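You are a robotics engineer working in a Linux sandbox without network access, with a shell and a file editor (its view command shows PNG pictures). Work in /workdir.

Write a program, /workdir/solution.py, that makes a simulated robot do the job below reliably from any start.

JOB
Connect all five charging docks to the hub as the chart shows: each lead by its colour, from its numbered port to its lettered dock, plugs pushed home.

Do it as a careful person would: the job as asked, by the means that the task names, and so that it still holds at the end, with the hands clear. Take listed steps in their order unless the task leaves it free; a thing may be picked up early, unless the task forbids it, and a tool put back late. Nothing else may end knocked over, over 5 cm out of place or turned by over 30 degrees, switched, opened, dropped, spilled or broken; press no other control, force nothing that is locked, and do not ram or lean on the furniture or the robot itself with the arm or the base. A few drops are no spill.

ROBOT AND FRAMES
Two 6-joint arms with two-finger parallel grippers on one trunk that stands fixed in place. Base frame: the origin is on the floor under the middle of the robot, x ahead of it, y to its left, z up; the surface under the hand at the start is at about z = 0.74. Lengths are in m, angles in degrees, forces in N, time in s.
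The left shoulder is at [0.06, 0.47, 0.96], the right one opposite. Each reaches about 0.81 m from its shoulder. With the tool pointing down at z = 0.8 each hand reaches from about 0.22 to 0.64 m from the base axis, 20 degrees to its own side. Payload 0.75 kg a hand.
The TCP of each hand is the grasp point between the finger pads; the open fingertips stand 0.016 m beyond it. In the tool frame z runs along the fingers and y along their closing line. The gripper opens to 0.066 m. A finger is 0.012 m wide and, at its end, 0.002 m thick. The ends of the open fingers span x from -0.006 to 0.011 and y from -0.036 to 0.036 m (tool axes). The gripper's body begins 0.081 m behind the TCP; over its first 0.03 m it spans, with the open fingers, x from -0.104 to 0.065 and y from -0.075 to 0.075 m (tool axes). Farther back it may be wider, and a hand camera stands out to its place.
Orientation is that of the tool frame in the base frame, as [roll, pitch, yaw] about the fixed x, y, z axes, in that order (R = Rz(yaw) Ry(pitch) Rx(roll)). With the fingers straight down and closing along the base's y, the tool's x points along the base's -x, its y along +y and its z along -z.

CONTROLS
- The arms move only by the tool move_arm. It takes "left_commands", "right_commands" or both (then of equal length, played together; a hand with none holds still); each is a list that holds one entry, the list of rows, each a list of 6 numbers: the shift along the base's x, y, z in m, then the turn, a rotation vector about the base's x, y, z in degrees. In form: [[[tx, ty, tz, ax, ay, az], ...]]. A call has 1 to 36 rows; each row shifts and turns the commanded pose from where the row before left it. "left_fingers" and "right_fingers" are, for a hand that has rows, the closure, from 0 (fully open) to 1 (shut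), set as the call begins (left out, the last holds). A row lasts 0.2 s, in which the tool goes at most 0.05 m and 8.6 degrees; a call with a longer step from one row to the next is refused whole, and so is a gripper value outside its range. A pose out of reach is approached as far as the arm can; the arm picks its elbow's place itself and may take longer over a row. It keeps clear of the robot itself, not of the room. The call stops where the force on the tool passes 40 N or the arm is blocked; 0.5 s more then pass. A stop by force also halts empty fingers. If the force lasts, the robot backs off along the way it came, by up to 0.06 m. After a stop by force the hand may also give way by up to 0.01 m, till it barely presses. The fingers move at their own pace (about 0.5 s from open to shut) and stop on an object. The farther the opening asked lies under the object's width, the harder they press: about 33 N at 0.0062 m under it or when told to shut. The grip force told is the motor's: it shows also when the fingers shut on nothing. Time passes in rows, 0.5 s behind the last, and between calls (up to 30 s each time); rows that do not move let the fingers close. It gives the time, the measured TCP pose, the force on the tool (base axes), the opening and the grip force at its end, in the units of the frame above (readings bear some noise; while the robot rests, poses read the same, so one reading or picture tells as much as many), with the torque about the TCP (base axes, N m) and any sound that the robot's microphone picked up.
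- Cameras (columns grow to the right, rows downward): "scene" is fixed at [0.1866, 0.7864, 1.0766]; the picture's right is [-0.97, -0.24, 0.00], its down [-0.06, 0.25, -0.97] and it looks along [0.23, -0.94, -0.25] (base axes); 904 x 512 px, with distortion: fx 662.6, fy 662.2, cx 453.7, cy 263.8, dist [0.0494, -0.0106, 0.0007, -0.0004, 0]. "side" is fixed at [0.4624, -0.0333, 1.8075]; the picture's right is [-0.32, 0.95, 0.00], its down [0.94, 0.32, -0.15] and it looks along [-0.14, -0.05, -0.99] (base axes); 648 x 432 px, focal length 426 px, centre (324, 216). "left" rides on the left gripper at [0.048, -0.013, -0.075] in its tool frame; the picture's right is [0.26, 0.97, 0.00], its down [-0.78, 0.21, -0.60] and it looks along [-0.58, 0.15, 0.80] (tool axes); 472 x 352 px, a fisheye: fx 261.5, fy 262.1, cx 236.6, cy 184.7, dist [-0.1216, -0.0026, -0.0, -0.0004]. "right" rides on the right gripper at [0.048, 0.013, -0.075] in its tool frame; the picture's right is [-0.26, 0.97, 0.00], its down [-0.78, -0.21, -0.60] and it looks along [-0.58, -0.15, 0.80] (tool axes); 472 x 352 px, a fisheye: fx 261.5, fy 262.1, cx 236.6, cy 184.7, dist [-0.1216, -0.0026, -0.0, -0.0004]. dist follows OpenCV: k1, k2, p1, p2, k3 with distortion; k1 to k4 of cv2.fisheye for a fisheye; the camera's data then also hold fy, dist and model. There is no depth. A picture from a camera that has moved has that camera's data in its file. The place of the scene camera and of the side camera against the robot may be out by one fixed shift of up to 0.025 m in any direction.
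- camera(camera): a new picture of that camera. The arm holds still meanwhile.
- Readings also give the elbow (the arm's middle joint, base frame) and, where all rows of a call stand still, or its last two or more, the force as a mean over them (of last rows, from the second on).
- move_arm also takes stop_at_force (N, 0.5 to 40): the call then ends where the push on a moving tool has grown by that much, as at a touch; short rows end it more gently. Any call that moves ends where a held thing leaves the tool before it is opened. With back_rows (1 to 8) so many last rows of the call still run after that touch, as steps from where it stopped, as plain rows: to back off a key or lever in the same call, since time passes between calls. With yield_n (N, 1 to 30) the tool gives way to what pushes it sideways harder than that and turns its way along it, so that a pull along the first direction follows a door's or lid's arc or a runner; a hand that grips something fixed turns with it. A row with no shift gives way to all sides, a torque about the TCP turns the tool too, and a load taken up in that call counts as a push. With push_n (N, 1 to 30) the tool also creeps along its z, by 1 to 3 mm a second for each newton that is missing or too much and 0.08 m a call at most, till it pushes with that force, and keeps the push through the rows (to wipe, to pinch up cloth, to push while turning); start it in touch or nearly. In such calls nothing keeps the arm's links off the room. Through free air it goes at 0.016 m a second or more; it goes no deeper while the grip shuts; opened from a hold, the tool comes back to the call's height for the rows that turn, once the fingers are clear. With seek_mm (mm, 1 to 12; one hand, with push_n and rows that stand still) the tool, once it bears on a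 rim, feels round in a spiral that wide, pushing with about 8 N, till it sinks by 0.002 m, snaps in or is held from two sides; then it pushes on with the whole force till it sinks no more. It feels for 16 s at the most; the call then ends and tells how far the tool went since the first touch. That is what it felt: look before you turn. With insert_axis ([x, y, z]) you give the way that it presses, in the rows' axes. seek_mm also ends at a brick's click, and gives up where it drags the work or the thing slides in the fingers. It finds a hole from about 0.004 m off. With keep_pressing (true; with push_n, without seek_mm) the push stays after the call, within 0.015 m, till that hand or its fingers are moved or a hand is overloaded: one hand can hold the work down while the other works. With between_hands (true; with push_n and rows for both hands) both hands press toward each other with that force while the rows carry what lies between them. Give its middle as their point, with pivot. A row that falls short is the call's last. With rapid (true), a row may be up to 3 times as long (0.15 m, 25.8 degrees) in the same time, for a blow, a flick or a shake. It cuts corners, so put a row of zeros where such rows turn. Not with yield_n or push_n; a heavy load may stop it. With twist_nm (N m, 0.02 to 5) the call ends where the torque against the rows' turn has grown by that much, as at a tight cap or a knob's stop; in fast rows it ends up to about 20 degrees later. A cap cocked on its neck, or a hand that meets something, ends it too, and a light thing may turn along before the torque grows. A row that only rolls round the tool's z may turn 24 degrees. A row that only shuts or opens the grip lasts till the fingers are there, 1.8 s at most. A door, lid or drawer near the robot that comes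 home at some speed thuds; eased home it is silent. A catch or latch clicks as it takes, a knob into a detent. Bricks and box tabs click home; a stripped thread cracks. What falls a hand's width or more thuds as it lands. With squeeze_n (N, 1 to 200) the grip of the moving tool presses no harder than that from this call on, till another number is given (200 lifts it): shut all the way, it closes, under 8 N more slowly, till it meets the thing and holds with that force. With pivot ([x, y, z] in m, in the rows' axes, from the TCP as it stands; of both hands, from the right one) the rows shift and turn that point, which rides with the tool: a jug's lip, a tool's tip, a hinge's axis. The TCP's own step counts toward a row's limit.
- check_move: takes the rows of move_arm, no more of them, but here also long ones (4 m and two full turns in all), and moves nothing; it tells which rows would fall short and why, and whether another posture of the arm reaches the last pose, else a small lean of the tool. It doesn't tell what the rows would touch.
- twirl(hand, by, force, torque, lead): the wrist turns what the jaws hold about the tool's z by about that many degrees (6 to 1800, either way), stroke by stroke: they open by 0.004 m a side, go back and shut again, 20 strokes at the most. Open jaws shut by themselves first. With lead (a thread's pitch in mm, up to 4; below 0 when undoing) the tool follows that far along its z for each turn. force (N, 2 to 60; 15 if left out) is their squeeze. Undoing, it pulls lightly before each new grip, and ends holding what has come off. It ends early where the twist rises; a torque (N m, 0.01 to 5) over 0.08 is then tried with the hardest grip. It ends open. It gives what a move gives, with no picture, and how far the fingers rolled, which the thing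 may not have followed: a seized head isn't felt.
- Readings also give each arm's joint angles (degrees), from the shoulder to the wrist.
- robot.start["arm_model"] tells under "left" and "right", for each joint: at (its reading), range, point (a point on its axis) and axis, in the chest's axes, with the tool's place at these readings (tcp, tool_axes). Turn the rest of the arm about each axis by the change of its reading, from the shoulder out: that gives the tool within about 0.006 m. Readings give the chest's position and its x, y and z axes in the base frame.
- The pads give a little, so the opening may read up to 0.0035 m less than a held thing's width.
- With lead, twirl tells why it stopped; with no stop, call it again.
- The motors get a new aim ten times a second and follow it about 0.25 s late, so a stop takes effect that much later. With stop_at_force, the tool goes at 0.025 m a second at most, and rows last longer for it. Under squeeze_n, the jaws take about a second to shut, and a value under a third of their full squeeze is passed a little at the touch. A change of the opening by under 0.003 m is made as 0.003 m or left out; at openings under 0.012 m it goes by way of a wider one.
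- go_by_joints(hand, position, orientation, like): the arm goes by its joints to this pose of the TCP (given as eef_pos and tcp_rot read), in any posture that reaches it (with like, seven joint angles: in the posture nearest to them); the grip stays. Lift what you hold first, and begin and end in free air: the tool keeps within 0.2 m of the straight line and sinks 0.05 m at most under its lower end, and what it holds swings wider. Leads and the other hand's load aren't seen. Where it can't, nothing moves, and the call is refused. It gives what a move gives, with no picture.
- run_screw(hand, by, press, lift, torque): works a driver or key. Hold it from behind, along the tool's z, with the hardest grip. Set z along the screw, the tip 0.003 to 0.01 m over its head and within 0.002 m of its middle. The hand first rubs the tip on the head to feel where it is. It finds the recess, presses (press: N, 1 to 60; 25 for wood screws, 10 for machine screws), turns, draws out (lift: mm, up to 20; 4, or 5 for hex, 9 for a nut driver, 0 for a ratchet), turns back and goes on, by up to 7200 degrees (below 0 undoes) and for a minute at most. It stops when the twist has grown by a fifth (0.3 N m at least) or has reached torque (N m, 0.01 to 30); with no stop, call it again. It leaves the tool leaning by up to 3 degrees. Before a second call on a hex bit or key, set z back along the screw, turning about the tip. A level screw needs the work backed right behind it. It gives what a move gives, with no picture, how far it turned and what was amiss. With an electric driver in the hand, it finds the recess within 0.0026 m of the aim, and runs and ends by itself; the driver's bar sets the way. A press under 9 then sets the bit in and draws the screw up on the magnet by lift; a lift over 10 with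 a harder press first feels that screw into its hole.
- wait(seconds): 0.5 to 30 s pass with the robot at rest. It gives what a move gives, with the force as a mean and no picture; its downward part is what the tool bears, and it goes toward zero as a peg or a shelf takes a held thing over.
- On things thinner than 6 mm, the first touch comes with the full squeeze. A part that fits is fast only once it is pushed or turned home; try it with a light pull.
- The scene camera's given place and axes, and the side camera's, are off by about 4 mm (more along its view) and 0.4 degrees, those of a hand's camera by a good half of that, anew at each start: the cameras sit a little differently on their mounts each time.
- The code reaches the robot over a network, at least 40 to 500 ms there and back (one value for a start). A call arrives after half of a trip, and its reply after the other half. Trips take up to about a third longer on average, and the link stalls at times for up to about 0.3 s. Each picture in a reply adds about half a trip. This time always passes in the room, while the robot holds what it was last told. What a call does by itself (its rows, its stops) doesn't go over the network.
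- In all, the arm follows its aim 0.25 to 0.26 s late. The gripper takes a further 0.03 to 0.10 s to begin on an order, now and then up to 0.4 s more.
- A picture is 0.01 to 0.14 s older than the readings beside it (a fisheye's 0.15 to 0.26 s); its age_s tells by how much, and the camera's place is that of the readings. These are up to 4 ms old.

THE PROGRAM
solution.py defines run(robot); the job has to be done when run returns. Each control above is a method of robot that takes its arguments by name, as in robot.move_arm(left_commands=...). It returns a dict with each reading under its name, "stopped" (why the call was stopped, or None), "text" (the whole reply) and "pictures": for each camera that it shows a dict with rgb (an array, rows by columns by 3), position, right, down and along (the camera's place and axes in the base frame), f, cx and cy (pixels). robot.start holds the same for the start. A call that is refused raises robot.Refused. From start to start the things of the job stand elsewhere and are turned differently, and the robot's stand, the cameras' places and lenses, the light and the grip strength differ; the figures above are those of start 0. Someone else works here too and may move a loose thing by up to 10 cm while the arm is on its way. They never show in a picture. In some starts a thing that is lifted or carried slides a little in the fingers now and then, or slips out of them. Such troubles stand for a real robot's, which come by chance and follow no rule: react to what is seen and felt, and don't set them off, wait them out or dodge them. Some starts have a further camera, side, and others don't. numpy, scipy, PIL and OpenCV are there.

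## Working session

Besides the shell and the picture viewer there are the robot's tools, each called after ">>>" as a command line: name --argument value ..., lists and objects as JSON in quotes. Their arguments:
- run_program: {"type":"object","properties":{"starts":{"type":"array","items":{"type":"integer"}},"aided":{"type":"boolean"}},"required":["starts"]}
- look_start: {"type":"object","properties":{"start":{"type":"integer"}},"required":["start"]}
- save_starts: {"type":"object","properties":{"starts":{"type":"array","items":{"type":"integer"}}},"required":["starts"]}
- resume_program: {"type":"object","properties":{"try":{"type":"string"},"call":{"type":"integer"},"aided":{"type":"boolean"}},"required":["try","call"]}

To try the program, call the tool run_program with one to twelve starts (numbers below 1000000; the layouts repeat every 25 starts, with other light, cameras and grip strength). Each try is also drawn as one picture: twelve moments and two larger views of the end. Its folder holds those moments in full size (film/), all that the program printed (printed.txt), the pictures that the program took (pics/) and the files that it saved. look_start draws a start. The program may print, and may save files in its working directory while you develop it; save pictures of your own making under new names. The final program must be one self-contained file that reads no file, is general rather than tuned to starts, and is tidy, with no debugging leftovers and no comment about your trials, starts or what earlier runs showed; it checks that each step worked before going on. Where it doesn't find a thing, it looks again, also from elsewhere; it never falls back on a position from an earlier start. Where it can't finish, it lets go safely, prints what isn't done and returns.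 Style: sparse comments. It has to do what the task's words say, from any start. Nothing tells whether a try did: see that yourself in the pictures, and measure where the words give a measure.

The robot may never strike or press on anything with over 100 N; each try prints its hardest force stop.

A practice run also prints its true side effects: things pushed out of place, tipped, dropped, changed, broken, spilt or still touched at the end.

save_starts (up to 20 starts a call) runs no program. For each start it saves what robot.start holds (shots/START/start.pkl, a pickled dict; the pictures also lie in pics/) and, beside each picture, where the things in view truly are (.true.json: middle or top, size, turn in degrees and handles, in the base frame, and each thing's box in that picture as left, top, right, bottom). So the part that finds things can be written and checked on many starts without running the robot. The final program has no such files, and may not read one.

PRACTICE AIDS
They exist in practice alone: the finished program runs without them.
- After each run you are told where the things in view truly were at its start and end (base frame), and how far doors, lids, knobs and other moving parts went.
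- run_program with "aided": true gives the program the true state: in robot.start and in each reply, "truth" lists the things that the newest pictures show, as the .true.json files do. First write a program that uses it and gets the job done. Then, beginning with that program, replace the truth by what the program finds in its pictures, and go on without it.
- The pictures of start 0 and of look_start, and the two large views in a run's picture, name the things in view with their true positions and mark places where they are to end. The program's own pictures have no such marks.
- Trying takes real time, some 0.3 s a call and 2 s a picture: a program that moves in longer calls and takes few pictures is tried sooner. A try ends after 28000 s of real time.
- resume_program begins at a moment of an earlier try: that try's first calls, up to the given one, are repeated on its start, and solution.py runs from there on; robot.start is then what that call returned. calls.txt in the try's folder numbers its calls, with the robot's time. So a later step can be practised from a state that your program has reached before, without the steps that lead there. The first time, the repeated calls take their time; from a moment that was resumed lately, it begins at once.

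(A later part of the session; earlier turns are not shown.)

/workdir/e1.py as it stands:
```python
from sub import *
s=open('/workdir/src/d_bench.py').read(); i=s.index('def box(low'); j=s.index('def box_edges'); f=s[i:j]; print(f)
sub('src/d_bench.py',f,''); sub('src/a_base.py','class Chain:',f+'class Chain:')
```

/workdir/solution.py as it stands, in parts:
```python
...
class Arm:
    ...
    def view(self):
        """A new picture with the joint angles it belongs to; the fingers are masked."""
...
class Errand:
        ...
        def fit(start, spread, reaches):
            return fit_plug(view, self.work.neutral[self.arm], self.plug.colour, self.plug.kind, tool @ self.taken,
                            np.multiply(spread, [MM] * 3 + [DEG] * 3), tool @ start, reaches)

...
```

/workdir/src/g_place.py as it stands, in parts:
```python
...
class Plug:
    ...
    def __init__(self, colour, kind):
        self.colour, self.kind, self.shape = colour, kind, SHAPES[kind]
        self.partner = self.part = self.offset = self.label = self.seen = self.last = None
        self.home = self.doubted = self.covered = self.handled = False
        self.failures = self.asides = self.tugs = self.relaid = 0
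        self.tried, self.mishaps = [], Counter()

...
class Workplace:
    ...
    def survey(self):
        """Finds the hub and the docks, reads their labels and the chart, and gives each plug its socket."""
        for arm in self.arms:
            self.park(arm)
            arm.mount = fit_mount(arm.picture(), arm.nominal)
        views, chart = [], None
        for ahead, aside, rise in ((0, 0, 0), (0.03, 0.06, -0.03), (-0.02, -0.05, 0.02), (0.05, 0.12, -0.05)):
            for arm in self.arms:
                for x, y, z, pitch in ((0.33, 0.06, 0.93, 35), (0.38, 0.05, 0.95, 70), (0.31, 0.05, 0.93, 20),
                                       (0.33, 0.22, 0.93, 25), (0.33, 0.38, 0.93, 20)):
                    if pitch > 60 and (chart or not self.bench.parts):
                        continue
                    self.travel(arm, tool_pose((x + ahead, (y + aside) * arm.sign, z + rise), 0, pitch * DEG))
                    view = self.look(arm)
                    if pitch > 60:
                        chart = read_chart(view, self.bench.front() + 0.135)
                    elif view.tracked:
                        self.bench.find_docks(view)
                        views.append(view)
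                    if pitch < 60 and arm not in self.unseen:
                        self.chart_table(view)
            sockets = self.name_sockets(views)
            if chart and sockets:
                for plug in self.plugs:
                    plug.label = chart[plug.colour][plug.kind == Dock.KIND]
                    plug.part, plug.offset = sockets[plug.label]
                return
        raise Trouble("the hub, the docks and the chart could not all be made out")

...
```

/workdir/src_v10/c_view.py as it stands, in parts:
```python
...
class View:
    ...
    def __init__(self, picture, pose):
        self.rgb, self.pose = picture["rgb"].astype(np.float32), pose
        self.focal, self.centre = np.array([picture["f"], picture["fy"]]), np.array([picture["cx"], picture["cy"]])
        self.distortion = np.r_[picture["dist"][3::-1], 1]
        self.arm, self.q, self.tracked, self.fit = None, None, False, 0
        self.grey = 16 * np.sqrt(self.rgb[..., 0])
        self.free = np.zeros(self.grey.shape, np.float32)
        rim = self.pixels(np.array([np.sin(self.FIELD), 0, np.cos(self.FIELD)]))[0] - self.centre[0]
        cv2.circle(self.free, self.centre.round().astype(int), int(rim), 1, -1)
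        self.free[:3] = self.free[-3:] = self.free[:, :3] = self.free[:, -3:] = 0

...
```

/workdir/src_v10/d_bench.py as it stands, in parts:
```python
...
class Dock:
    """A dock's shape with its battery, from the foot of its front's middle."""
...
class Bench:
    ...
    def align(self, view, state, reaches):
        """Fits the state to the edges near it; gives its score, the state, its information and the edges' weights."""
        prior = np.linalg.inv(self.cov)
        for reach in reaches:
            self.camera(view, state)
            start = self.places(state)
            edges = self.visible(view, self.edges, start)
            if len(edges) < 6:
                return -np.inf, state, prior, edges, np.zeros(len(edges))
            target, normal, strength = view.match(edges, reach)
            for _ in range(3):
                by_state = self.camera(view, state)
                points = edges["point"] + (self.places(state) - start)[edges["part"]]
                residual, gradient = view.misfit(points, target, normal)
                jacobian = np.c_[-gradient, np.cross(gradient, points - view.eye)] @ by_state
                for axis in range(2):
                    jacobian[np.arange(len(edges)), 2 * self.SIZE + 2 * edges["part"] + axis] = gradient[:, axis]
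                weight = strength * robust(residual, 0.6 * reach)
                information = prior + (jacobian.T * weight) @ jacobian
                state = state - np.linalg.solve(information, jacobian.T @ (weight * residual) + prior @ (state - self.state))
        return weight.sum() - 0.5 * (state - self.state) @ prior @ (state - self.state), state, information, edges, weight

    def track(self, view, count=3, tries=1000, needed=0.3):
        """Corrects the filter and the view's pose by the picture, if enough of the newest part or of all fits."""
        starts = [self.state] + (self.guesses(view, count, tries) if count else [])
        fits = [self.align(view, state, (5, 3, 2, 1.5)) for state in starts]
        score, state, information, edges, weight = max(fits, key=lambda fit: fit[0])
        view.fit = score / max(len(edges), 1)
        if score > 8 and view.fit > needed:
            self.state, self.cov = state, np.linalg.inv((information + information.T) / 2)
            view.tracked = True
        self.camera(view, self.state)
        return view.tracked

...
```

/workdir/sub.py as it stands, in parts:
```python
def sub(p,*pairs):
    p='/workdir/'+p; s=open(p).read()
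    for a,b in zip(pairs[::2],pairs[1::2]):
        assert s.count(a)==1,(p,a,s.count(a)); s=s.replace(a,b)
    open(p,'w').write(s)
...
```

```bash
cd /workdir && cp -r src src_v11 && python3 - <<'E'
from sub import *
sub('src/g_place.py',"self.offset = self.label = self.seen","self.offset = self.seen",
"""                    plug.label = chart[plug.colour][plug.kind == Dock.KIND]
                    plug.part, plug.offset = sockets[plug.label]
""","""                    plug.label = chart[plug.colour][plug.kind == Dock.KIND]  # dev
                    plug.part, plug.offset = sockets[chart[plug.colour][plug.kind == Dock.KIND]]
""")
sub('src/c_view.py',"self.arm, self.q, self.tracked, self.fit = None, None, False, 0","self.arm, self.q, self.tracked = None, None, False\n        self.fit = 0  # dev")
sub('src/d_bench.py',"""        score, state, information, edges, weight = max(fits, key=lambda fit: fit[0])
        view.fit = score / max(len(edges), 1)
        if score > 8 and view.fit > needed:""","""        score, state, information, edges = max(fits, key=itemgetter(0))
        view.fit = score / max(len(edges), 1)  # dev
        if score > max(8, needed * len(edges)):""",
"return -np.inf, state, prior, edges, np.zeros(len(edges))","return -np.inf, state, prior, edges",
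"(state - self.state), state, information, edges, weight","(state - self.state), state, information, edges")
E
grep -n "align(" src/*.py dev.py; python3 build.py final; python3 unused.py; grep -n "print(" solution.py
```

```text
src/d_bench.py:162:    def align(self, view, state, reaches):
src/d_bench.py:187:        fits = [self.align(view, state, (5, 3, 2, 1.5)) for state in starts]
src/d_bench.py:235:            *_, state, information, seen, weight = self.align(view, self.state, (4, 3, 2, 1.5))
2260 lines
def __str__ 1096
attrs set()
undef set()
['__str__']
maxlen 139
1766:    def footprint(self, first, second):
1772:        return self.footprint(self.work.pose_of(plug), self.work.pose_of(plug.partner))
1776:        final = self.footprint(*map(self.work.seated, lead))
1895:        after = self.footprint(target, work.pose_of(plug.partner))
1983:            place, covered = spot[:2, 3], hull(self.footprint(spot, work.pose_of(plug.partner)))
2132:                print(trouble)
2227:                print(trouble)
2252:        print(trouble)
2257:            print(trouble)
2260:            print(f"not done: {plug} is not home")
```

```bash
cd /workdir && sed -n 222,250p src/d_bench.py
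```

```text
        uv, normal = view.normals(points.reshape(-1, 3), *(np.tile(edges[key], (len(grid), 1)) for key in ("tangent", "bright")))
        agreement = (sample(view.slopes(1.5), uv) * normal).sum(1).reshape(len(grid), -1)
        frontal = np.abs(grid[:, 1] - view.eye[1]) < 0.8 * (grid[:, 0] - view.eye[0])
        scores = (agreement * (facing.prod(2) <= 0)).sum(1) * view.shows(grid + Dock.SOCKETS[0]) * frontal
        for _ in range(7):
            for part, place in zip(self.parts, self.places()):
                scores[np.abs(grid[:, 1] - place[1]) < part.HIGH[1] + 1.2 * Dock.HIGH[1]] = 0
            best = scores.argmax()
            if len(self.parts) > len(Dock.LABELS) or scores[best] < 4:
                return
            scores[np.abs(grid[:, 1] - grid[best, 1]) < 0.012] = 0
            before = self.parts, self.edges, self.state, self.cov
            self.add(Dock, grid[best], (0.008, 0.005))
            *_, state, information, seen, weight = self.align(view, self.state, (4, 3, 2, 1.5))
            own = seen["part"] == len(self.parts) - 1
            hole = own & (seen["faces"] == -X).all((1, 2))
            labels = label_scores(view, Dock, self.places(state)[-1] + Dock.SOCKETS[0])
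            note("  dock", own.sum(), weight[own].mean() if own.any() else 0, weight[hole].sum(), max([fit.max() for fit, _ in labels] + [0]), self.places(state)[-1] - self.places(state)[0])  # dev
            if own.sum() > 30 and weight[own].mean() > 0.35 and weight[hole].sum() > 5 and any(
                    fit.max() > 0.55 for fit, _ in labels):
                self.state, self.cov = state, np.linalg.inv((information + information.T) / 2)
            else:
                self.parts, self.edges, self.state, self.cov = before
            self.camera(view, self.state)
```

```bash
cd /workdir && python3 - <<'E'
from sub import *
sub('src/d_bench.py',"score, state, information, edges = max(fits","score, state, information, edges, _ = max(fits",
"return -np.inf, state, prior, edges","return -np.inf, state, prior, edges, np.zeros(len(edges))",
"(state - self.state), state, information, edges","(state - self.state), state, information, edges, weight")
E
diff -r src_v11 src; python3 build.py final; python3 unused.py; cp solution.py final_a.py
```

```text
diff -r src_v11/c_view.py src/c_view.py
75c75,76
<         self.arm, self.q, self.tracked, self.fit = None, None, False, 0
---
>         self.arm, self.q, self.tracked = None, None, False
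>         self.fit = 0  # dev
diff -r src_v11/d_bench.py src/d_bench.py
188,190c188,190
<         score, state, information, edges, weight = max(fits, key=lambda fit: fit[0])
<         view.fit = score / max(len(edges), 1)
<         if score > 8 and view.fit > needed:
---
>         score, state, information, edges, _ = max(fits, key=itemgetter(0))
>         view.fit = score / max(len(edges), 1)  # dev
>         if score > max(8, needed * len(edges)):
diff -r src_v11/g_place.py src/g_place.py
10c10
<         self.partner = self.part = self.offset = self.label = self.seen = self.last = None
---
>         self.partner = self.part = self.offset = self.seen = self.last = None
266,267c266,267
<                     plug.label = chart[plug.colour][plug.kind == Dock.KIND]
<                     plug.part, plug.offset = sockets[plug.label]
---
>                     plug.label = chart[plug.colour][plug.kind == Dock.KIND]  # dev
>                     plug.part, plug.offset = sockets[chart[plug.colour][plug.kind == Dock.KIND]]
2260 lines
def __str__ 1096
attrs set()
undef set()
['__str__']
maxlen 139
```

>>> run_program --starts '[250,252,257,260,262,264,265,266,267,268]'

```text
start 250: the program ran to its end; ended at 882 s after 490 calls; force stops 0; side effects: none; picture: runs/041_start250/film.png
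truly, at the start (base frame, m): red lead middle [0.288, 0.118, 0.742]; red flat plug middle [0.413, 0.122, 0.745], turned -109.0 degrees; red round plug middle [0.383, 0.037, 0.746], turned -109.0 degrees; blue lead middle [0.261, -0.404, 0.742]; blue flat plug middle [0.369, -0.341, 0.745], turned -81.0 degrees; blue round plug middle [0.384, -0.43, 0.746], turned -81.0 degrees; yellow lead middle [0.306, -0.061, 0.742]; yellow flat plug middle [0.43, -0.044, 0.745], turned -103.0 degrees; yellow round plug middle [0.409, -0.132, 0.746], turned -104.0 degrees; green lead middle [0.273, 0.232, 0.742]; green flat plug middle [0.386, 0.288, 0.745], turned -85.0 degrees; green round plug middle [0.394, 0.198, 0.746], turned -85.0 degrees; white lead middle [0.285, -0.197, 0.742]; white flat plug middle [0.41, -0.184, 0.745], turned -105.0 degrees; white round plug middle [0.387, -0.271, 0.746], turned -105.0 degrees; docked battery middle [0.572, 0.11, 0.805], turned -90.0 degrees
truly, at the end (base frame, m): red lead middle [0.432, 0.09, 0.758]; red flat plug middle [0.51, -0.019, 0.774], turned -90.0 degrees; red round plug middle [0.511, 0.2, 0.773], turned -90.0 degrees; blue lead middle [0.427, 0.028, 0.767]; blue flat plug middle [0.51, -0.091, 0.774], turned -91.0 degrees; blue round plug middle [0.511, 0.11, 0.774], turned -90.0 degrees; yellow lead middle [0.41, -0.106, 0.753]; yellow flat plug middle [0.51, 0.017, 0.774], turned -90.0 degrees; yellow round plug middle [0.511, -0.225, 0.774], turned -90.0 degrees; green lead middle [0.413, -0.184, 0.758]; green flat plug middle [0.51, -0.055, 0.774], turned -90.0 degrees; green round plug middle [0.511, -0.315, 0.774], turned -90.0 degrees; white lead middle [0.418, -0.266, 0.756]; white flat plug middle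 [0.51, -0.127, 0.774], turned -90.0 degrees; white round plug middle [0.511, -0.405, 0.774], turned -90.0 degrees; docked battery middle [0.572, -0.405, 0.805], turned -90.0 degrees
the red lead's round plug has to be taken another way

start 252: the program ran to its end; ended at 621 s after 446 calls; force stops 0; side effects: none; picture: runs/041_start252/film.png
truly, at the start (base frame, m): red lead middle [0.305, 0.114, 0.742]; red flat plug middle [0.43, 0.119, 0.745], turned -109.0 degrees; red round plug middle [0.401, 0.034, 0.746], turned -109.0 degrees; blue lead middle [0.342, -0.426, 0.742]; blue flat plug middle [0.431, -0.338, 0.745], turned -67.0 degrees; blue round plug middle [0.467, -0.421, 0.746], turned -67.0 degrees; yellow lead middle [0.334, -0.073, 0.742]; yellow flat plug middle [0.444, -0.013, 0.745], turned -83.0 degrees; yellow round plug middle [0.455, -0.103, 0.746], turned -83.0 degrees; green lead middle [0.275, 0.259, 0.742]; green flat plug middle [0.397, 0.287, 0.745], turned -98.0 degrees; green round plug middle [0.384, 0.198, 0.746], turned -98.0 degrees; white lead middle [0.332, -0.268, 0.742]; white flat plug middle [0.442, -0.207, 0.745], turned -82.0 degrees; white round plug middle [0.455, -0.296, 0.746], turned -82.0 degrees; docked battery middle [0.572, 0.16, 0.805], turned -90.0 degrees
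truly, at the end (base frame, m): red lead middle [0.431, 0.141, 0.758]; red flat plug middle [0.51, 0.031, 0.774], turned -90.0 degrees; red round plug middle [0.51, 0.25, 0.774], turned -89.0 degrees; blue lead middle [0.427, 0.079, 0.768]; blue flat plug middle [0.51, -0.041, 0.774], turned -90.0 degrees; blue round plug middle [0.511, 0.16, 0.774], turned -90.0 degrees; yellow lead middle [0.41, -0.056, 0.753]; yellow flat plug middle [0.51, 0.067, 0.774], turned -90.0 degrees; yellow round plug middle [0.511, -0.175, 0.774], turned -90.0 degrees; green lead middle [0.413, -0.135, 0.757]; green flat plug middle [0.51, -0.005, 0.774], turned -90.0 degrees; green round plug middle [0.511, -0.265, 0.774], turned -90.0 degrees; white lead middle [0.418, -0.215, 0.756]; white flat plug middle [0.51, -0.077, 0.774], turned -90.0 degrees; white round plug middle [0.511, -0.355, 0.774], turned -91.0 degrees; docked battery middle [0.572, -0.355, 0.805], turned -90.0 degrees

start 257: the program ran to its end; ended at 654 s after 470 calls; force stops 0; side effects: none; picture: runs/041_start257/film.png
truly, at the start (base frame, m): red lead middle [0.334, 0.077, 0.743]; red flat plug middle [0.444, 0.137, 0.745], turned -83.0 degrees; red round plug middle [0.455, 0.048, 0.746], turned -85.0 degrees; blue lead middle [0.313, -0.343, 0.742]; blue flat plug middle [0.438, -0.339, 0.745], turned -109.0 degrees; blue round plug middle [0.409, -0.424, 0.746], turned -109.0 degrees; yellow lead middle [0.321, 0.041, 0.742]; yellow flat plug middle [0.434, 0.094, 0.745], turned -84.0 degrees; yellow round plug middle [0.442, 0.004, 0.746], turned -85.0 degrees; green lead middle [0.282, 0.227, 0.742]; green flat plug middle [0.402, 0.262, 0.745], turned -94.0 degrees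; green round plug middle [0.395, 0.173, 0.746], turned -94.0 degrees; white lead middle [0.325, -0.124, 0.742]; white flat plug middle [0.437, -0.068, 0.745], turned -84.0 degrees; white round plug middle [0.446, -0.158, 0.746], turned -84.0 degrees; docked battery middle [0.572, 0.16, 0.805], turned -90.0 degrees
truly, at the end (base frame, m): red lead middle [0.432, 0.14, 0.759]; red flat plug middle [0.51, 0.031, 0.774], turned -90.0 degrees; red round plug middle [0.511, 0.25, 0.774], turned -90.0 degrees; blue lead middle [0.426, 0.079, 0.767]; blue flat plug middle [0.51, -0.041, 0.774], turned -91.0 degrees; blue round plug middle [0.511, 0.16, 0.773], turned -90.0 degrees; yellow lead middle [0.41, -0.054, 0.754]; yellow flat plug middle [0.51, 0.067, 0.774], turned -90.0 degrees; yellow round plug middle [0.511, -0.175, 0.774], turned -90.0 degrees; green lead middle [0.413, -0.134, 0.757]; green flat plug middle [0.511, -0.005, 0.774], turned -90.0 degrees; green round plug middle [0.511, -0.265, 0.774], turned -90.0 degrees; white lead middle [0.418, -0.215, 0.756]; white flat plug middle [0.51, -0.077, 0.774], turned -90.0 degrees; white round plug middle [0.511, -0.355, 0.774], turned -91.0 degrees; docked battery middle [0.572, -0.355, 0.805], turned -90.0 degrees

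start 260: the program ran to its end; ended at 626 s after 491 calls; force stops 0; side effects: none; picture: runs/041_start260/film.png
truly, at the start (base frame, m): red lead middle [0.271, 0.125, 0.743]; red flat plug middle [0.388, 0.166, 0.745], turned -92.0 degrees; red round plug middle [0.387, 0.075, 0.746], turned -93.0 degrees; blue lead middle [0.365, -0.344, 0.742]; blue flat plug middle [0.478, -0.289, 0.745], turned -85.0 degrees; blue round plug middle [0.486, -0.379, 0.746], turned -85.0 degrees; yellow lead middle [0.341, 0.047, 0.742]; yellow flat plug middle [0.453, 0.081, 0.745], turned -104.0 degrees; yellow round plug middle [0.46, -0.01, 0.746], turned -93.0 degrees; green lead middle [0.295, 0.255, 0.742]; green flat plug middle [0.368, 0.357, 0.745], turned -56.0 degrees; green round plug middle [0.418, 0.282, 0.746], turned -56.0 degrees; white lead middle [0.264, -0.168, 0.742]; white flat plug middle [0.368, -0.098, 0.745], turned -77.0 degrees; white round plug middle [0.388, -0.186, 0.746], turned -77.0 degrees; docked battery middle [0.572, 0.21, 0.805], turned -90.0 degrees
truly, at the end (base frame, m): red lead middle [0.432, 0.19, 0.758]; red flat plug middle [0.511, 0.081, 0.774], turned -90.0 degrees; red round plug middle [0.511, 0.3, 0.773], turned -90.0 degrees; blue lead middle [0.427, 0.129, 0.767]; blue flat plug middle [0.511, 0.009, 0.774], turned -90.0 degrees; blue round plug middle [0.511, 0.21, 0.774], turned -90.0 degrees; yellow lead middle [0.41, -0.006, 0.754]; yellow flat plug middle [0.51, 0.117, 0.774], turned -89.0 degrees; yellow round plug middle [0.511, -0.125, 0.774], turned -91.0 degrees; green lead middle [0.413, -0.084, 0.757]; green flat plug middle [0.51, 0.045, 0.774], turned -90.0 degrees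; green round plug middle [0.511, -0.215, 0.774], turned -91.0 degrees; white lead middle [0.418, -0.166, 0.756]; white flat plug middle [0.51, -0.027, 0.774], turned -90.0 degrees; white round plug middle [0.511, -0.305, 0.774], turned -90.0 degrees; docked battery middle [0.572, -0.305, 0.805], turned -90.0 degrees
the blue lead's round plug does not show from close by

start 262: the program ran to its end; ended at 585 s after 448 calls; force stops 0; side effects: none; picture: runs/041_start262/film.png
truly, at the start (base frame, m): red lead middle [0.257, 0.182, 0.743]; red flat plug middle [0.372, 0.227, 0.745], turned -92.0 degrees; red round plug middle [0.374, 0.121, 0.746], turned -98.0 degrees; blue lead middle [0.29, -0.289, 0.742]; blue flat plug middle [0.409, -0.249, 0.745], turned -92.0 degrees; blue round plug middle [0.405, -0.339, 0.746], turned -92.0 degrees; yellow lead middle [0.348, 0.11, 0.742]; yellow flat plug middle [0.435, 0.198, 0.745], turned -70.0 degrees; yellow round plug middle [0.474, 0.117, 0.746], turned -67.0 degrees; green lead middle [0.327, 0.439, 0.742]; green flat plug middle [0.452, 0.443, 0.745], turned -109.0 degrees; green round plug middle [0.423, 0.358, 0.746], turned -109.0 degrees; white lead middle [0.338, -0.047, 0.742]; white flat plug middle [0.463, -0.039, 0.745], turned -107.0 degrees; white round plug middle [0.437, -0.125, 0.746], turned -107.0 degrees; docked battery middle [0.572, -0.075, 0.805], turned -90.0 degrees
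truly, at the end (base frame, m): red lead middle [0.437, 0.271, 0.765]; red flat plug middle [0.51, 0.131, 0.774], turned -90.0 degrees; red round plug middle [0.511, 0.35, 0.774], turned -90.0 degrees; blue lead middle [0.421, 0.168, 0.769]; blue flat plug middle [0.51, 0.059, 0.774], turned -90.0 degrees; blue round plug middle [0.511, 0.26, 0.773], turned -90.0 degrees; yellow lead middle [0.41, 0.045, 0.755]; yellow flat plug middle [0.51, 0.167, 0.774], turned -89.0 degrees; yellow round plug middle [0.511, -0.075, 0.774], turned -90.0 degrees; green lead middle [0.413, -0.034, 0.757]; green flat plug middle [0.51, 0.095, 0.774], turned -90.0 degrees; green round plug middle [0.511, -0.165, 0.774], turned -89.0 degrees; white lead middle [0.418, -0.116, 0.755]; white flat plug middle [0.51, 0.023, 0.774], turned -90.0 degrees; white round plug middle [0.511, -0.255, 0.774], turned -90.0 degrees; docked battery middle [0.572, 0.35, 0.805], turned -90.0 degrees
the red lead's round plug is not where it was
the blue lead's round plug does not show from close by

start 264: the program ran to its end; ended at 924 s after 507 calls; force stops 0; side effects: none; picture: runs/041_start264/film.png
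truly, at the start (base frame, m): red lead middle [0.266, 0.048, 0.742]; red flat plug middle [0.37, 0.124, 0.745], turned -71.0 degrees; red round plug middle [0.386, 0.037, 0.746], turned -77.0 degrees; blue lead middle [0.302, -0.284, 0.742]; blue flat plug middle [0.429, -0.304, 0.745], turned -124.0 degrees; blue round plug middle [0.378, -0.378, 0.746], turned -124.0 degrees; yellow lead middle [0.314, -0.057, 0.742]; yellow flat plug middle [0.436, -0.033, 0.745], turned -101.0 degrees; yellow round plug middle [0.421, -0.122, 0.746], turned -100.0 degrees; green lead middle [0.321, 0.2, 0.742]; green flat plug middle [0.4, 0.296, 0.745], turned -61.0 degrees; green round plug middle [0.445, 0.218, 0.746], turned -61.0 degrees; white lead middle [0.271, -0.168, 0.742]; white flat plug middle [0.395, -0.179, 0.745], turned -116.0 degrees; white round plug middle [0.356, -0.26, 0.746], turned -116.0 degrees; docked battery middle [0.572, -0.175, 0.805], turned -90.0 degrees
truly, at the end (base frame, m): red lead middle [0.434, 0.166, 0.766]; red flat plug middle [0.51, 0.031, 0.774], turned -90.0 degrees; red round plug middle [0.511, 0.25, 0.774], turned -89.0 degrees; blue lead middle [0.428, 0.076, 0.767]; blue flat plug middle [0.511, -0.041, 0.774], turned -90.0 degrees; blue round plug middle [0.511, 0.16, 0.774], turned -90.0 degrees; yellow lead middle [0.41, -0.054, 0.754]; yellow flat plug middle [0.51, 0.067, 0.774], turned -90.0 degrees; yellow round plug middle [0.511, -0.175, 0.774], turned -90.0 degrees; green lead middle [0.413, -0.135, 0.757]; green flat plug middle [0.51, -0.005, 0.774], turned -90.0 degrees; green round plug middle [0.511, -0.265, 0.774], turned -90.0 degrees; white lead middle [0.418, -0.216, 0.755]; white flat plug middle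 [0.511, -0.077, 0.774], turned -90.0 degrees; white round plug middle [0.511, -0.355, 0.773], turned -90.0 degrees; docked battery middle [0.572, -0.355, 0.805], turned -90.0 degrees

start 265: the program ran to its end; ended at 622 s after 476 calls; force stops 0; side effects: none; picture: runs/041_start265/film.png
truly, at the start (base frame, m): red lead middle [0.299, 0.109, 0.743]; red flat plug middle [0.41, 0.17, 0.745], turned -83.0 degrees; red round plug middle [0.419, 0.08, 0.746], turned -84.0 degrees; blue lead middle [0.325, -0.34, 0.742]; blue flat plug middle [0.447, -0.37, 0.745], turned -125.0 degrees; blue round plug middle [0.396, -0.444, 0.746], turned -125.0 degrees; yellow lead middle [0.318, -0.049, 0.744]; yellow flat plug middle [0.423, 0.018, 0.745], turned -78.0 degrees; yellow round plug middle [0.442, -0.071, 0.746], turned -79.0 degrees; green lead middle [0.368, 0.158, 0.742]; green flat plug middle [0.487, 0.199, 0.745], turned -92.0 degrees; green round plug middle [0.484, 0.109, 0.746], turned -92.0 degrees; white lead middle [0.306, -0.125, 0.742]; white flat plug middle [0.429, -0.147, 0.745], turned -119.0 degrees; white round plug middle [0.383, -0.224, 0.746], turned -121.0 degrees; docked battery middle [0.572, -0.175, 0.805], turned -90.0 degrees
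truly, at the end (base frame, m): red lead middle [0.432, 0.14, 0.758]; red flat plug middle [0.51, 0.031, 0.774], turned -90.0 degrees; red round plug middle [0.511, 0.25, 0.773], turned -90.0 degrees; blue lead middle [0.427, 0.078, 0.767]; blue flat plug middle [0.511, -0.041, 0.774], turned -90.0 degrees; blue round plug middle [0.511, 0.16, 0.773], turned -89.0 degrees; yellow lead middle [0.41, -0.056, 0.754]; yellow flat plug middle [0.51, 0.067, 0.774], turned -90.0 degrees; yellow round plug middle [0.511, -0.175, 0.774], turned -90.0 degrees; green lead middle [0.413, -0.135, 0.757]; green flat plug middle [0.51, -0.005, 0.774], turned -90.0 degrees; green round plug middle [0.51, -0.265, 0.774], turned -90.0 degrees; white lead middle [0.418, -0.215, 0.756]; white flat plug middle [0.51, -0.077, 0.774], turned -90.0 degrees; white round plug middle [0.511, -0.355, 0.774], turned -91.0 degrees; docked battery middle [0.572, -0.355, 0.805], turned -90.0 degrees

start 266: the program ran to its end; ended at 672 s after 470 calls; force stops 0; side effects: none; picture: runs/041_start266/film.png
truly, at the start (base frame, m): red lead middle [0.343, 0.031, 0.742]; red flat plug middle [0.462, 0.07, 0.745], turned -93.0 degrees; red round plug middle [0.457, -0.02, 0.746], turned -93.0 degrees; blue lead middle [0.31, -0.493, 0.742]; blue flat plug middle [0.404, -0.41, 0.745], turned -69.0 degrees; blue round plug middle [0.436, -0.494, 0.746], turned -69.0 degrees; yellow lead middle [0.319, -0.143, 0.742]; yellow flat plug middle [0.434, -0.093, 0.745], turned -88.0 degrees; yellow round plug middle [0.438, -0.183, 0.746], turned -88.0 degrees; green lead middle [0.373, 0.292, 0.742]; green flat plug middle [0.494, 0.327, 0.745], turned -95.0 degrees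; green round plug middle [0.486, 0.237, 0.746], turned -95.0 degrees; white lead middle [0.271, -0.304, 0.742]; white flat plug middle [0.37, -0.227, 0.745], turned -73.0 degrees; white round plug middle [0.397, -0.313, 0.746], turned -73.0 degrees; docked battery middle [0.572, -0.315, 0.805], turned -90.0 degrees
truly, at the end (base frame, m): red lead middle [0.432, 0.089, 0.758]; red flat plug middle [0.511, -0.019, 0.774], turned -90.0 degrees; red round plug middle [0.511, 0.2, 0.774], turned -90.0 degrees; blue lead middle [0.426, 0.029, 0.767]; blue flat plug middle [0.51, -0.091, 0.774], turned -91.0 degrees; blue round plug middle [0.511, 0.11, 0.774], turned -90.0 degrees; yellow lead middle [0.41, -0.106, 0.753]; yellow flat plug middle [0.51, 0.017, 0.774], turned -89.0 degrees; yellow round plug middle [0.511, -0.225, 0.774], turned -90.0 degrees; green lead middle [0.413, -0.184, 0.758]; green flat plug middle [0.511, -0.055, 0.774], turned -90.0 degrees; green round plug middle [0.511, -0.315, 0.774], turned -89.0 degrees; white lead middle [0.418, -0.266, 0.756]; white flat plug middle [0.511, -0.127, 0.774], turned -90.0 degrees; white round plug middle [0.511, -0.405, 0.774], turned -90.0 degrees; docked battery middle [0.572, -0.405, 0.805], turned -90.0 degrees
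the red lead's round plug has to be taken another way

start 267: the program ran to its end; ended at 839 s after 484 calls; force stops 0; side effects: none; picture: runs/041_start267/film.png
truly, at the start (base frame, m): red lead middle [0.317, 0.138, 0.742]; red flat plug middle [0.44, 0.157, 0.745], turned -102.0 degrees; red round plug middle [0.421, 0.069, 0.746], turned -105.0 degrees; blue lead middle [0.261, -0.36, 0.742]; blue flat plug middle [0.385, -0.344, 0.745], turned -104.0 degrees; blue round plug middle [0.364, -0.432, 0.746], turned -104.0 degrees; yellow lead middle [0.358, 0.111, 0.743]; yellow flat plug middle [0.489, 0.111, 0.745], turned -105.0 degrees; yellow round plug middle [0.446, 0.029, 0.746], turned -110.0 degrees; green lead middle [0.291, 0.279, 0.742]; green flat plug middle [0.402, 0.338, 0.745], turned -83.0 degrees; green round plug middle [0.413, 0.249, 0.746], turned -83.0 degrees; white lead middle [0.338, -0.176, 0.742]; white flat plug middle [0.452, -0.124, 0.745], turned -87.0 degrees; white round plug middle [0.458, -0.214, 0.746], turned -87.0 degrees; docked battery middle [0.572, -0.265, 0.805], turned -90.0 degrees
truly, at the end (base frame, m): red lead middle [0.432, 0.14, 0.758]; red flat plug middle [0.51, 0.031, 0.774], turned -90.0 degrees; red round plug middle [0.511, 0.25, 0.773], turned -90.0 degrees; blue lead middle [0.427, 0.079, 0.767]; blue flat plug middle [0.51, -0.041, 0.774], turned -90.0 degrees; blue round plug middle [0.511, 0.16, 0.774], turned -90.0 degrees; yellow lead middle [0.41, -0.056, 0.754]; yellow flat plug middle [0.51, 0.067, 0.774], turned -90.0 degrees; yellow round plug middle [0.511, -0.175, 0.774], turned -90.0 degrees; green lead middle [0.413, -0.135, 0.756]; green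 flat plug middle [0.51, -0.005, 0.774], turned -90.0 degrees; green round plug middle [0.511, -0.265, 0.773], turned -90.0 degrees; white lead middle [0.418, -0.216, 0.755]; white flat plug middle [0.51, -0.077, 0.774], turned -90.0 degrees; white round plug middle [0.511, -0.355, 0.773], turned -90.0 degrees; docked battery middle [0.572, -0.355, 0.805], turned -90.0 degrees

start 268: the program ran to its end; ended at 1541 s after 954 calls; force stops 0; side effects: none; picture: runs/041_start268/film.png
truly, at the start (base frame, m): red lead middle [0.362, 0.081, 0.743]; red flat plug middle [0.472, 0.134, 0.745], turned -87.0 degrees; red round plug middle [0.485, 0.044, 0.746], turned -89.0 degrees; blue lead middle [0.273, -0.13, 0.742]; blue flat plug middle [0.395, -0.104, 0.745], turned -99.0 degrees; blue round plug middle [0.382, -0.193, 0.746], turned -99.0 degrees; yellow lead middle [0.362, 0.056, 0.742]; yellow flat plug middle [0.485, 0.09, 0.745], turned -94.0 degrees; yellow round plug middle [0.471, 0.001, 0.746], turned -94.0 degrees; green lead middle [0.342, 0.321, 0.742]; green flat plug middle [0.466, 0.305, 0.745], turned -118.0 degrees; green round plug middle [0.424, 0.225, 0.746], turned -118.0 degrees; white lead middle [0.349, -0.131, 0.743]; white flat plug middle [0.466, -0.097, 0.745], turned -92.0 degrees; white round plug middle [0.464, -0.187, 0.746], turned -92.0 degrees; docked battery middle [0.572, -0.165, 0.805], turned -90.0 degrees
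truly, at the end (base frame, m): red lead middle [0.446, 0.198, 0.765]; red flat plug middle [0.51, 0.132, 0.774], turned -92.0 degrees; red round plug middle [0.51, 0.349, 0.774], turned -86.0 degrees; blue lead middle [0.42, 0.166, 0.769]; blue flat plug middle [0.51, 0.059, 0.774], turned -90.0 degrees; blue round plug middle [0.511, 0.26, 0.774], turned -90.0 degrees; yellow lead middle [0.41, 0.044, 0.752]; yellow flat plug middle [0.51, 0.167, 0.774], turned -90.0 degrees; yellow round plug middle [0.511, -0.075, 0.773], turned -90.0 degrees; green lead middle [0.449, -0.007, 0.764]; green flat plug middle [0.51, 0.095, 0.774], turned 90.0 degrees; green round plug middle [0.511, -0.165, 0.773], turned -91.0 degrees; white lead middle [0.418, -0.114, 0.756]; white flat plug middle [0.51, 0.023, 0.774], turned -90.0 degrees; white round plug middle [0.511, -0.255, 0.774], turned -90.0 degrees; docked battery middle [0.572, 0.35, 0.805], turned -90.0 degrees
the red lead's flat plug has to be taken another way
a cable lies across the green lead's round plug
the green lead's round plug is not where it was
the green lead's flat plug is not where it was
a cable lies across the green lead's flat plug
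the left arm was stopped: stopped in row 7 (left hand): the held thing left the tool; the commanded pose is now the measured one
the green lead's flat plug is not where it was
the red lead's round plug has come out
the green lead's flat plug is not where it was
the green lead's flat plug is not where it was
a cable lies across the green lead's flat plug
a cable lies across the green lead's flat plug
the green lead's flat plug is not where it was
the green lead's flat plug is not where it was
a cable lies across the green lead's flat plug
the green lead's flat plug has slipped from the fingers
the green lead's flat plug has come out
a cable lies across the green lead's flat plug
the green lead's round plug is not where it was
a cable lies across the green lead's round plug
the fingers have come down on something beside the green lead's round plug
the blue lead's round plug does not show from close by
```

View /workdir/runs/041_start268/film.png

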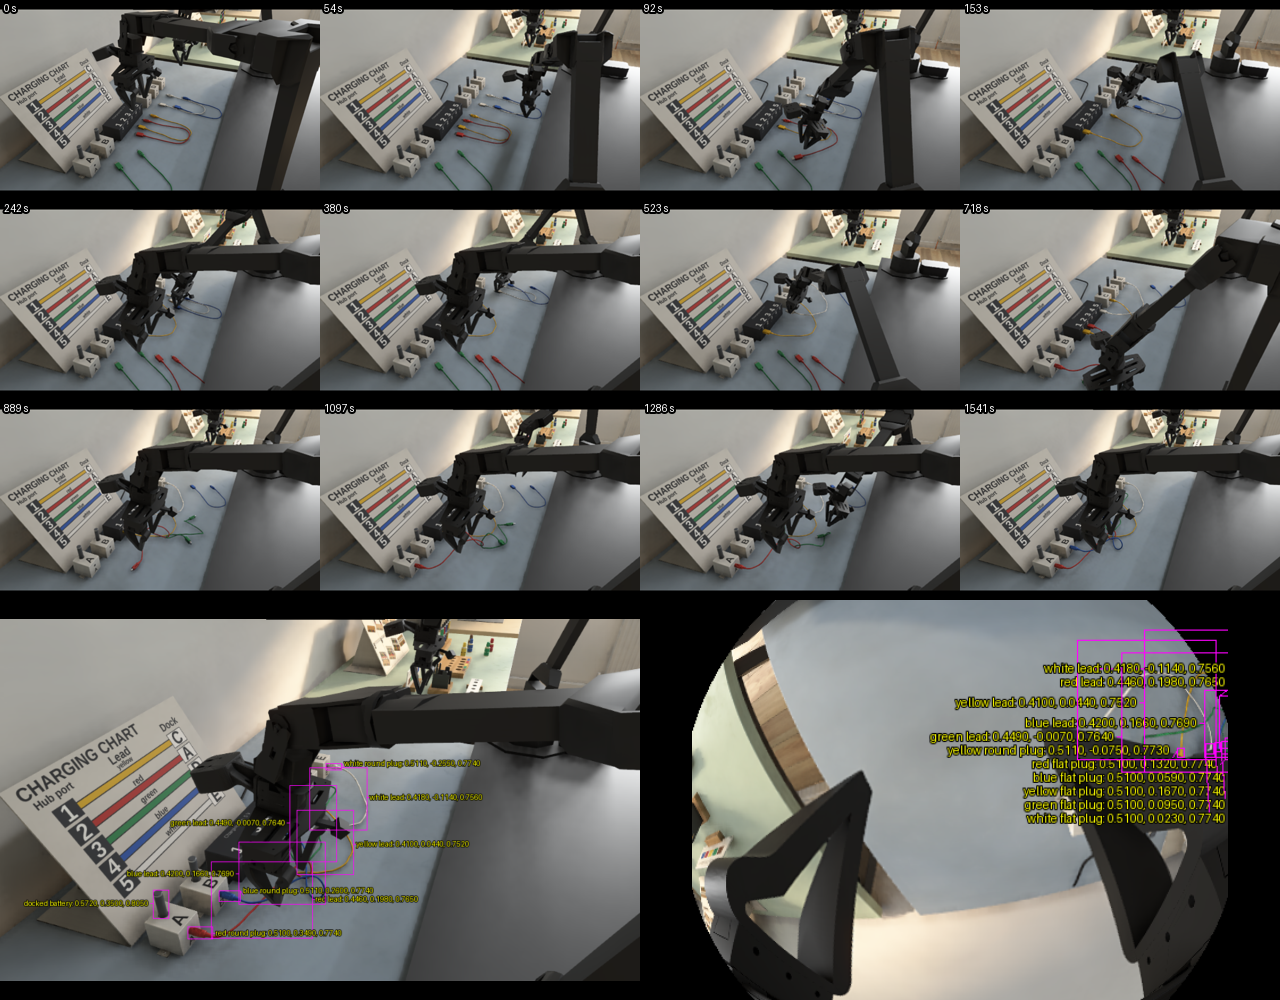

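```bash
cd /workdir; ls runs/041_start268 runs/041_start268/film; ls runs/041_start268/pics | wc -l; cat runs/041_start268/printed.txt | head -40; head -5 runs/041_start268/calls.txt
```

```text
runs/041_start268:
calls.txt
film
film.png
pics
printed.txt
solution.py

runs/041_start268/film:
00_0s.png
01_54s.png
02_92s.png
03_153s.png
04_242s.png
05_380s.png
06_523s.png
07_718s.png
08_889s.png
09_1097s.png
10_1286s.png
11_1541s.png
612
the red lead's flat plug has to be taken another way
a cable lies across the green lead's round plug
the green lead's round plug is not where it was
the green lead's flat plug is not where it was
a cable lies across the green lead's flat plug
the left arm was stopped: stopped in row 7 (left hand): the held thing left the tool; the commanded pose is now the measured one
the green lead's flat plug is not where it was
the red lead's round plug has come out
the green lead's flat plug is not where it was
the green lead's flat plug is not where it was
a cable lies across the green lead's flat plug
a cable lies across the green lead's flat plug
the green lead's flat plug is not where it was
the green lead's flat plug is not where it was
a cable lies across the green lead's flat plug
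the green lead's flat plug has slipped from the fingers
the green lead's flat plug has come out
a cable lies across the green lead's flat plug
the green lead's round plug is not where it was
a cable lies across the green lead's round plug
the fingers have come down on something beside the green lead's round plug
the blue lead's round plug does not show from close by
1 2.0 s move_arm
2 2.3 s camera
3 5.5 s move_arm
4 5.8 s camera
5 9.2 s move_arm
```

```bash
cd /workdir && cat > mont.py <<'E'
import sys,glob,cv2,numpy as np,os
cols=int(sys.argv[1]); ims=[]
for a in sys.argv[2:]:
    run,sel=a.split(':'); fs=sorted(glob.glob(f'runs/{run}/pics/*.png'))
    for s in sel.split(','):
        if '..' in s:
            p=[int(x) for x in s.split('..')]; idx=range(p[0],p[1],p[2] if len(p)>2 else 1)
        else: idx=[int(s)]
        for i in idx:
            im=cv2.imread(fs[i]); im=cv2.resize(im,(472,352)) if im.shape[1]!=472 else im
            cv2.putText(im,f'{i%len(fs)} '+os.path.basename(fs[i])[:-4],(4,16),0,0.55,(0,255,255),2); ims.append(im)
while len(ims)%cols: ims.append(np.zeros_like(ims[0]))
cv2.imwrite('v/b.png',np.vstack([np.hstack(ims[i:i+cols]) for i in range(0,len(ims),cols)]))
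E
ls runs/041_start268/pics/*.png | wc -l; python3 mont.py 4 041_start268:-12..0
```

```text
306
```

View /workdir/v/b.png

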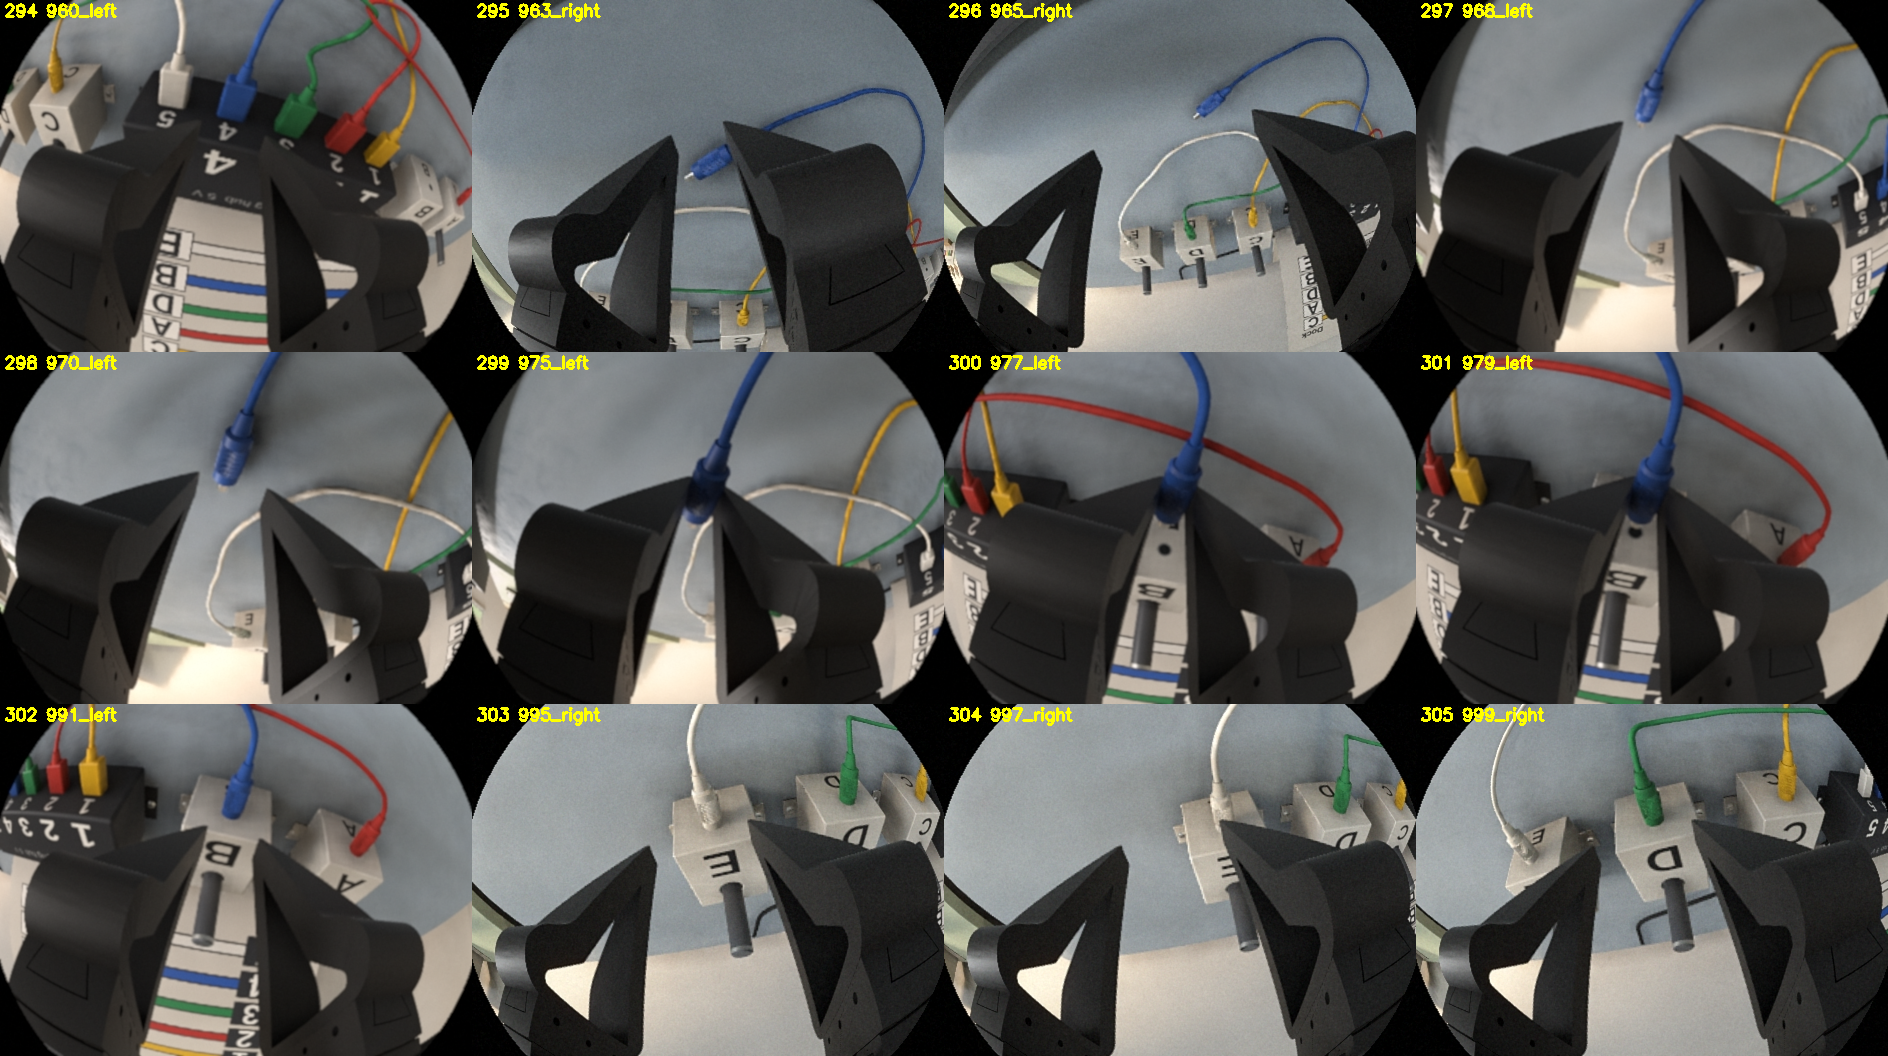

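```bash
cd /workdir && sed -i "s/fs=sorted(glob.glob(f'runs\/{run}\/pics\/\*.png'))/fs=sorted(glob.glob(f'runs\/{run}\/pics\/*.png'),key=lambda f:int(os.path.basename(f).split('_')[0]))/" mont.py && ls runs/041_start268/pics/*.png | xargs -n1 basename | sort -n | awk '{printf "%d:%s ", NR-1, $0}' | sed 's/.png//g' | cut -c1-2600; echo; awk 'NR%40==0' runs/041_start268/calls.txt | tr '\n' ';'
```

```text
0:000_left 1:000_right 2:000_scene 3:000_side 4:002_left 5:005_right 6:007_left 7:010_left 8:012_left 9:015_left 10:017_left 11:021_right 12:024_right 13:026_right 14:029_right 15:033_left 16:035_left 17:037_left 18:042_right 19:044_right 20:046_right 21:051_left 22:053_left 23:059_left 24:062_left 25:067_left 26:069_left 27:072_left 28:074_left 29:080_left 30:083_left 31:087_left 32:090_left 33:092_left 34:098_left 35:100_left 36:102_left 37:116_left 38:119_left 39:121_left 40:127_left 41:129_left 42:134_left 43:138_right 44:140_right 45:145_right 46:148_right 47:152_right 48:154_right 49:157_right 50:159_right 51:164_right 52:167_right 53:169_right 54:181_right 55:183_right 56:185_right 57:191_right 58:193_right 59:197_right 60:200_right 61:202_right 62:207_right 63:210_right 64:214_right 65:216_right 66:218_right 67:221_right 68:226_right 69:228_right 70:232_right 71:235_right 72:237_right 73:243_right 74:245_right 75:250_right 76:252_right 77:254_right 78:259_right 79:261_right 80:266_right 81:268_right 82:270_right 83:272_right 84:278_right 85:280_right 86:284_right 87:286_right 88:288_right 89:290_right 90:296_right 91:298_right 92:302_right 93:304_right 94:307_right 95:312_right 96:314_right 97:316_right 98:328_right 99:330_right 100:332_right 101:334_right 102:336_right 103:342_right 104:344_right 105:348_right 106:350_right 107:352_right 108:357_right 109:360_right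 110:364_right 111:366_right 112:368_right 113:373_right 114:375_right 115:380_right 116:383_left 117:385_left 118:390_left 119:393_left 120:395_left 121:406_left 122:408_left 123:410_left 124:412_left 125:418_left 126:420_left 127:422_left 128:434_left 129:437_left 130:439_left 131:444_left 132:446_left 133:450_left 134:452_left 135:454_left 136:456_left 137:465_left 138:469_left 139:471_left 140:473_left 141:475_left 142:480_left 143:482_left 144:487_left 145:489_left 146:497_left 147:502_left 148:504_left 149:506_left 150:512_left 151:514_left 152:516_left 153:527_left 154:530_left 155:532_left 156:534_left 157:540_left 158:542_left 159:546_left 160:548_left 161:550_left 162:556_left 163:559_left 164:563_left 165:565_left 166:567_left 167:573_left 168:575_left 169:579_left 170:581_left 171:583_left 172:585_left 173:587_left 174:590_left 175:592_left 176:594_left 177:596_left 178:598_left 179:600_left 180:602_left 181:604_left 182:606_left 183:608_left 184:610_left 185:612_left 186:620_left 187:624_left 188:628_left 189:630_left 190:634_right 191:636_right 192:640_left 193:642_left 194:644_left 195:646_left 196:648_left 197:650_left 198:652_left 199:654_left 200:656_left 201:661_left

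40 74.6 s camera;80 132.3 s move_arm;120 189.2 s camera;160 246.4 s move_arm;200 305.3 s move_arm;240 359.4 s move_arm;280 416.4 s move_arm;320 475.1 s move_arm;360 537.6 s move_arm;400 592.2 s camera;440 657.6 s move_arm;480 718.1 s camera;520 774.6 s move_arm;560 836.2 s camera;600 912.5 s camera;640 997.0 s move_arm;680 1087.2 s move_arm;720 1163.3 s move_arm;760 1236.6 s camera;800 1311.6 s move_arm;840 1370.2 s move_arm;880 1430.3 s move_arm;920 1490.9 s move_arm;
```

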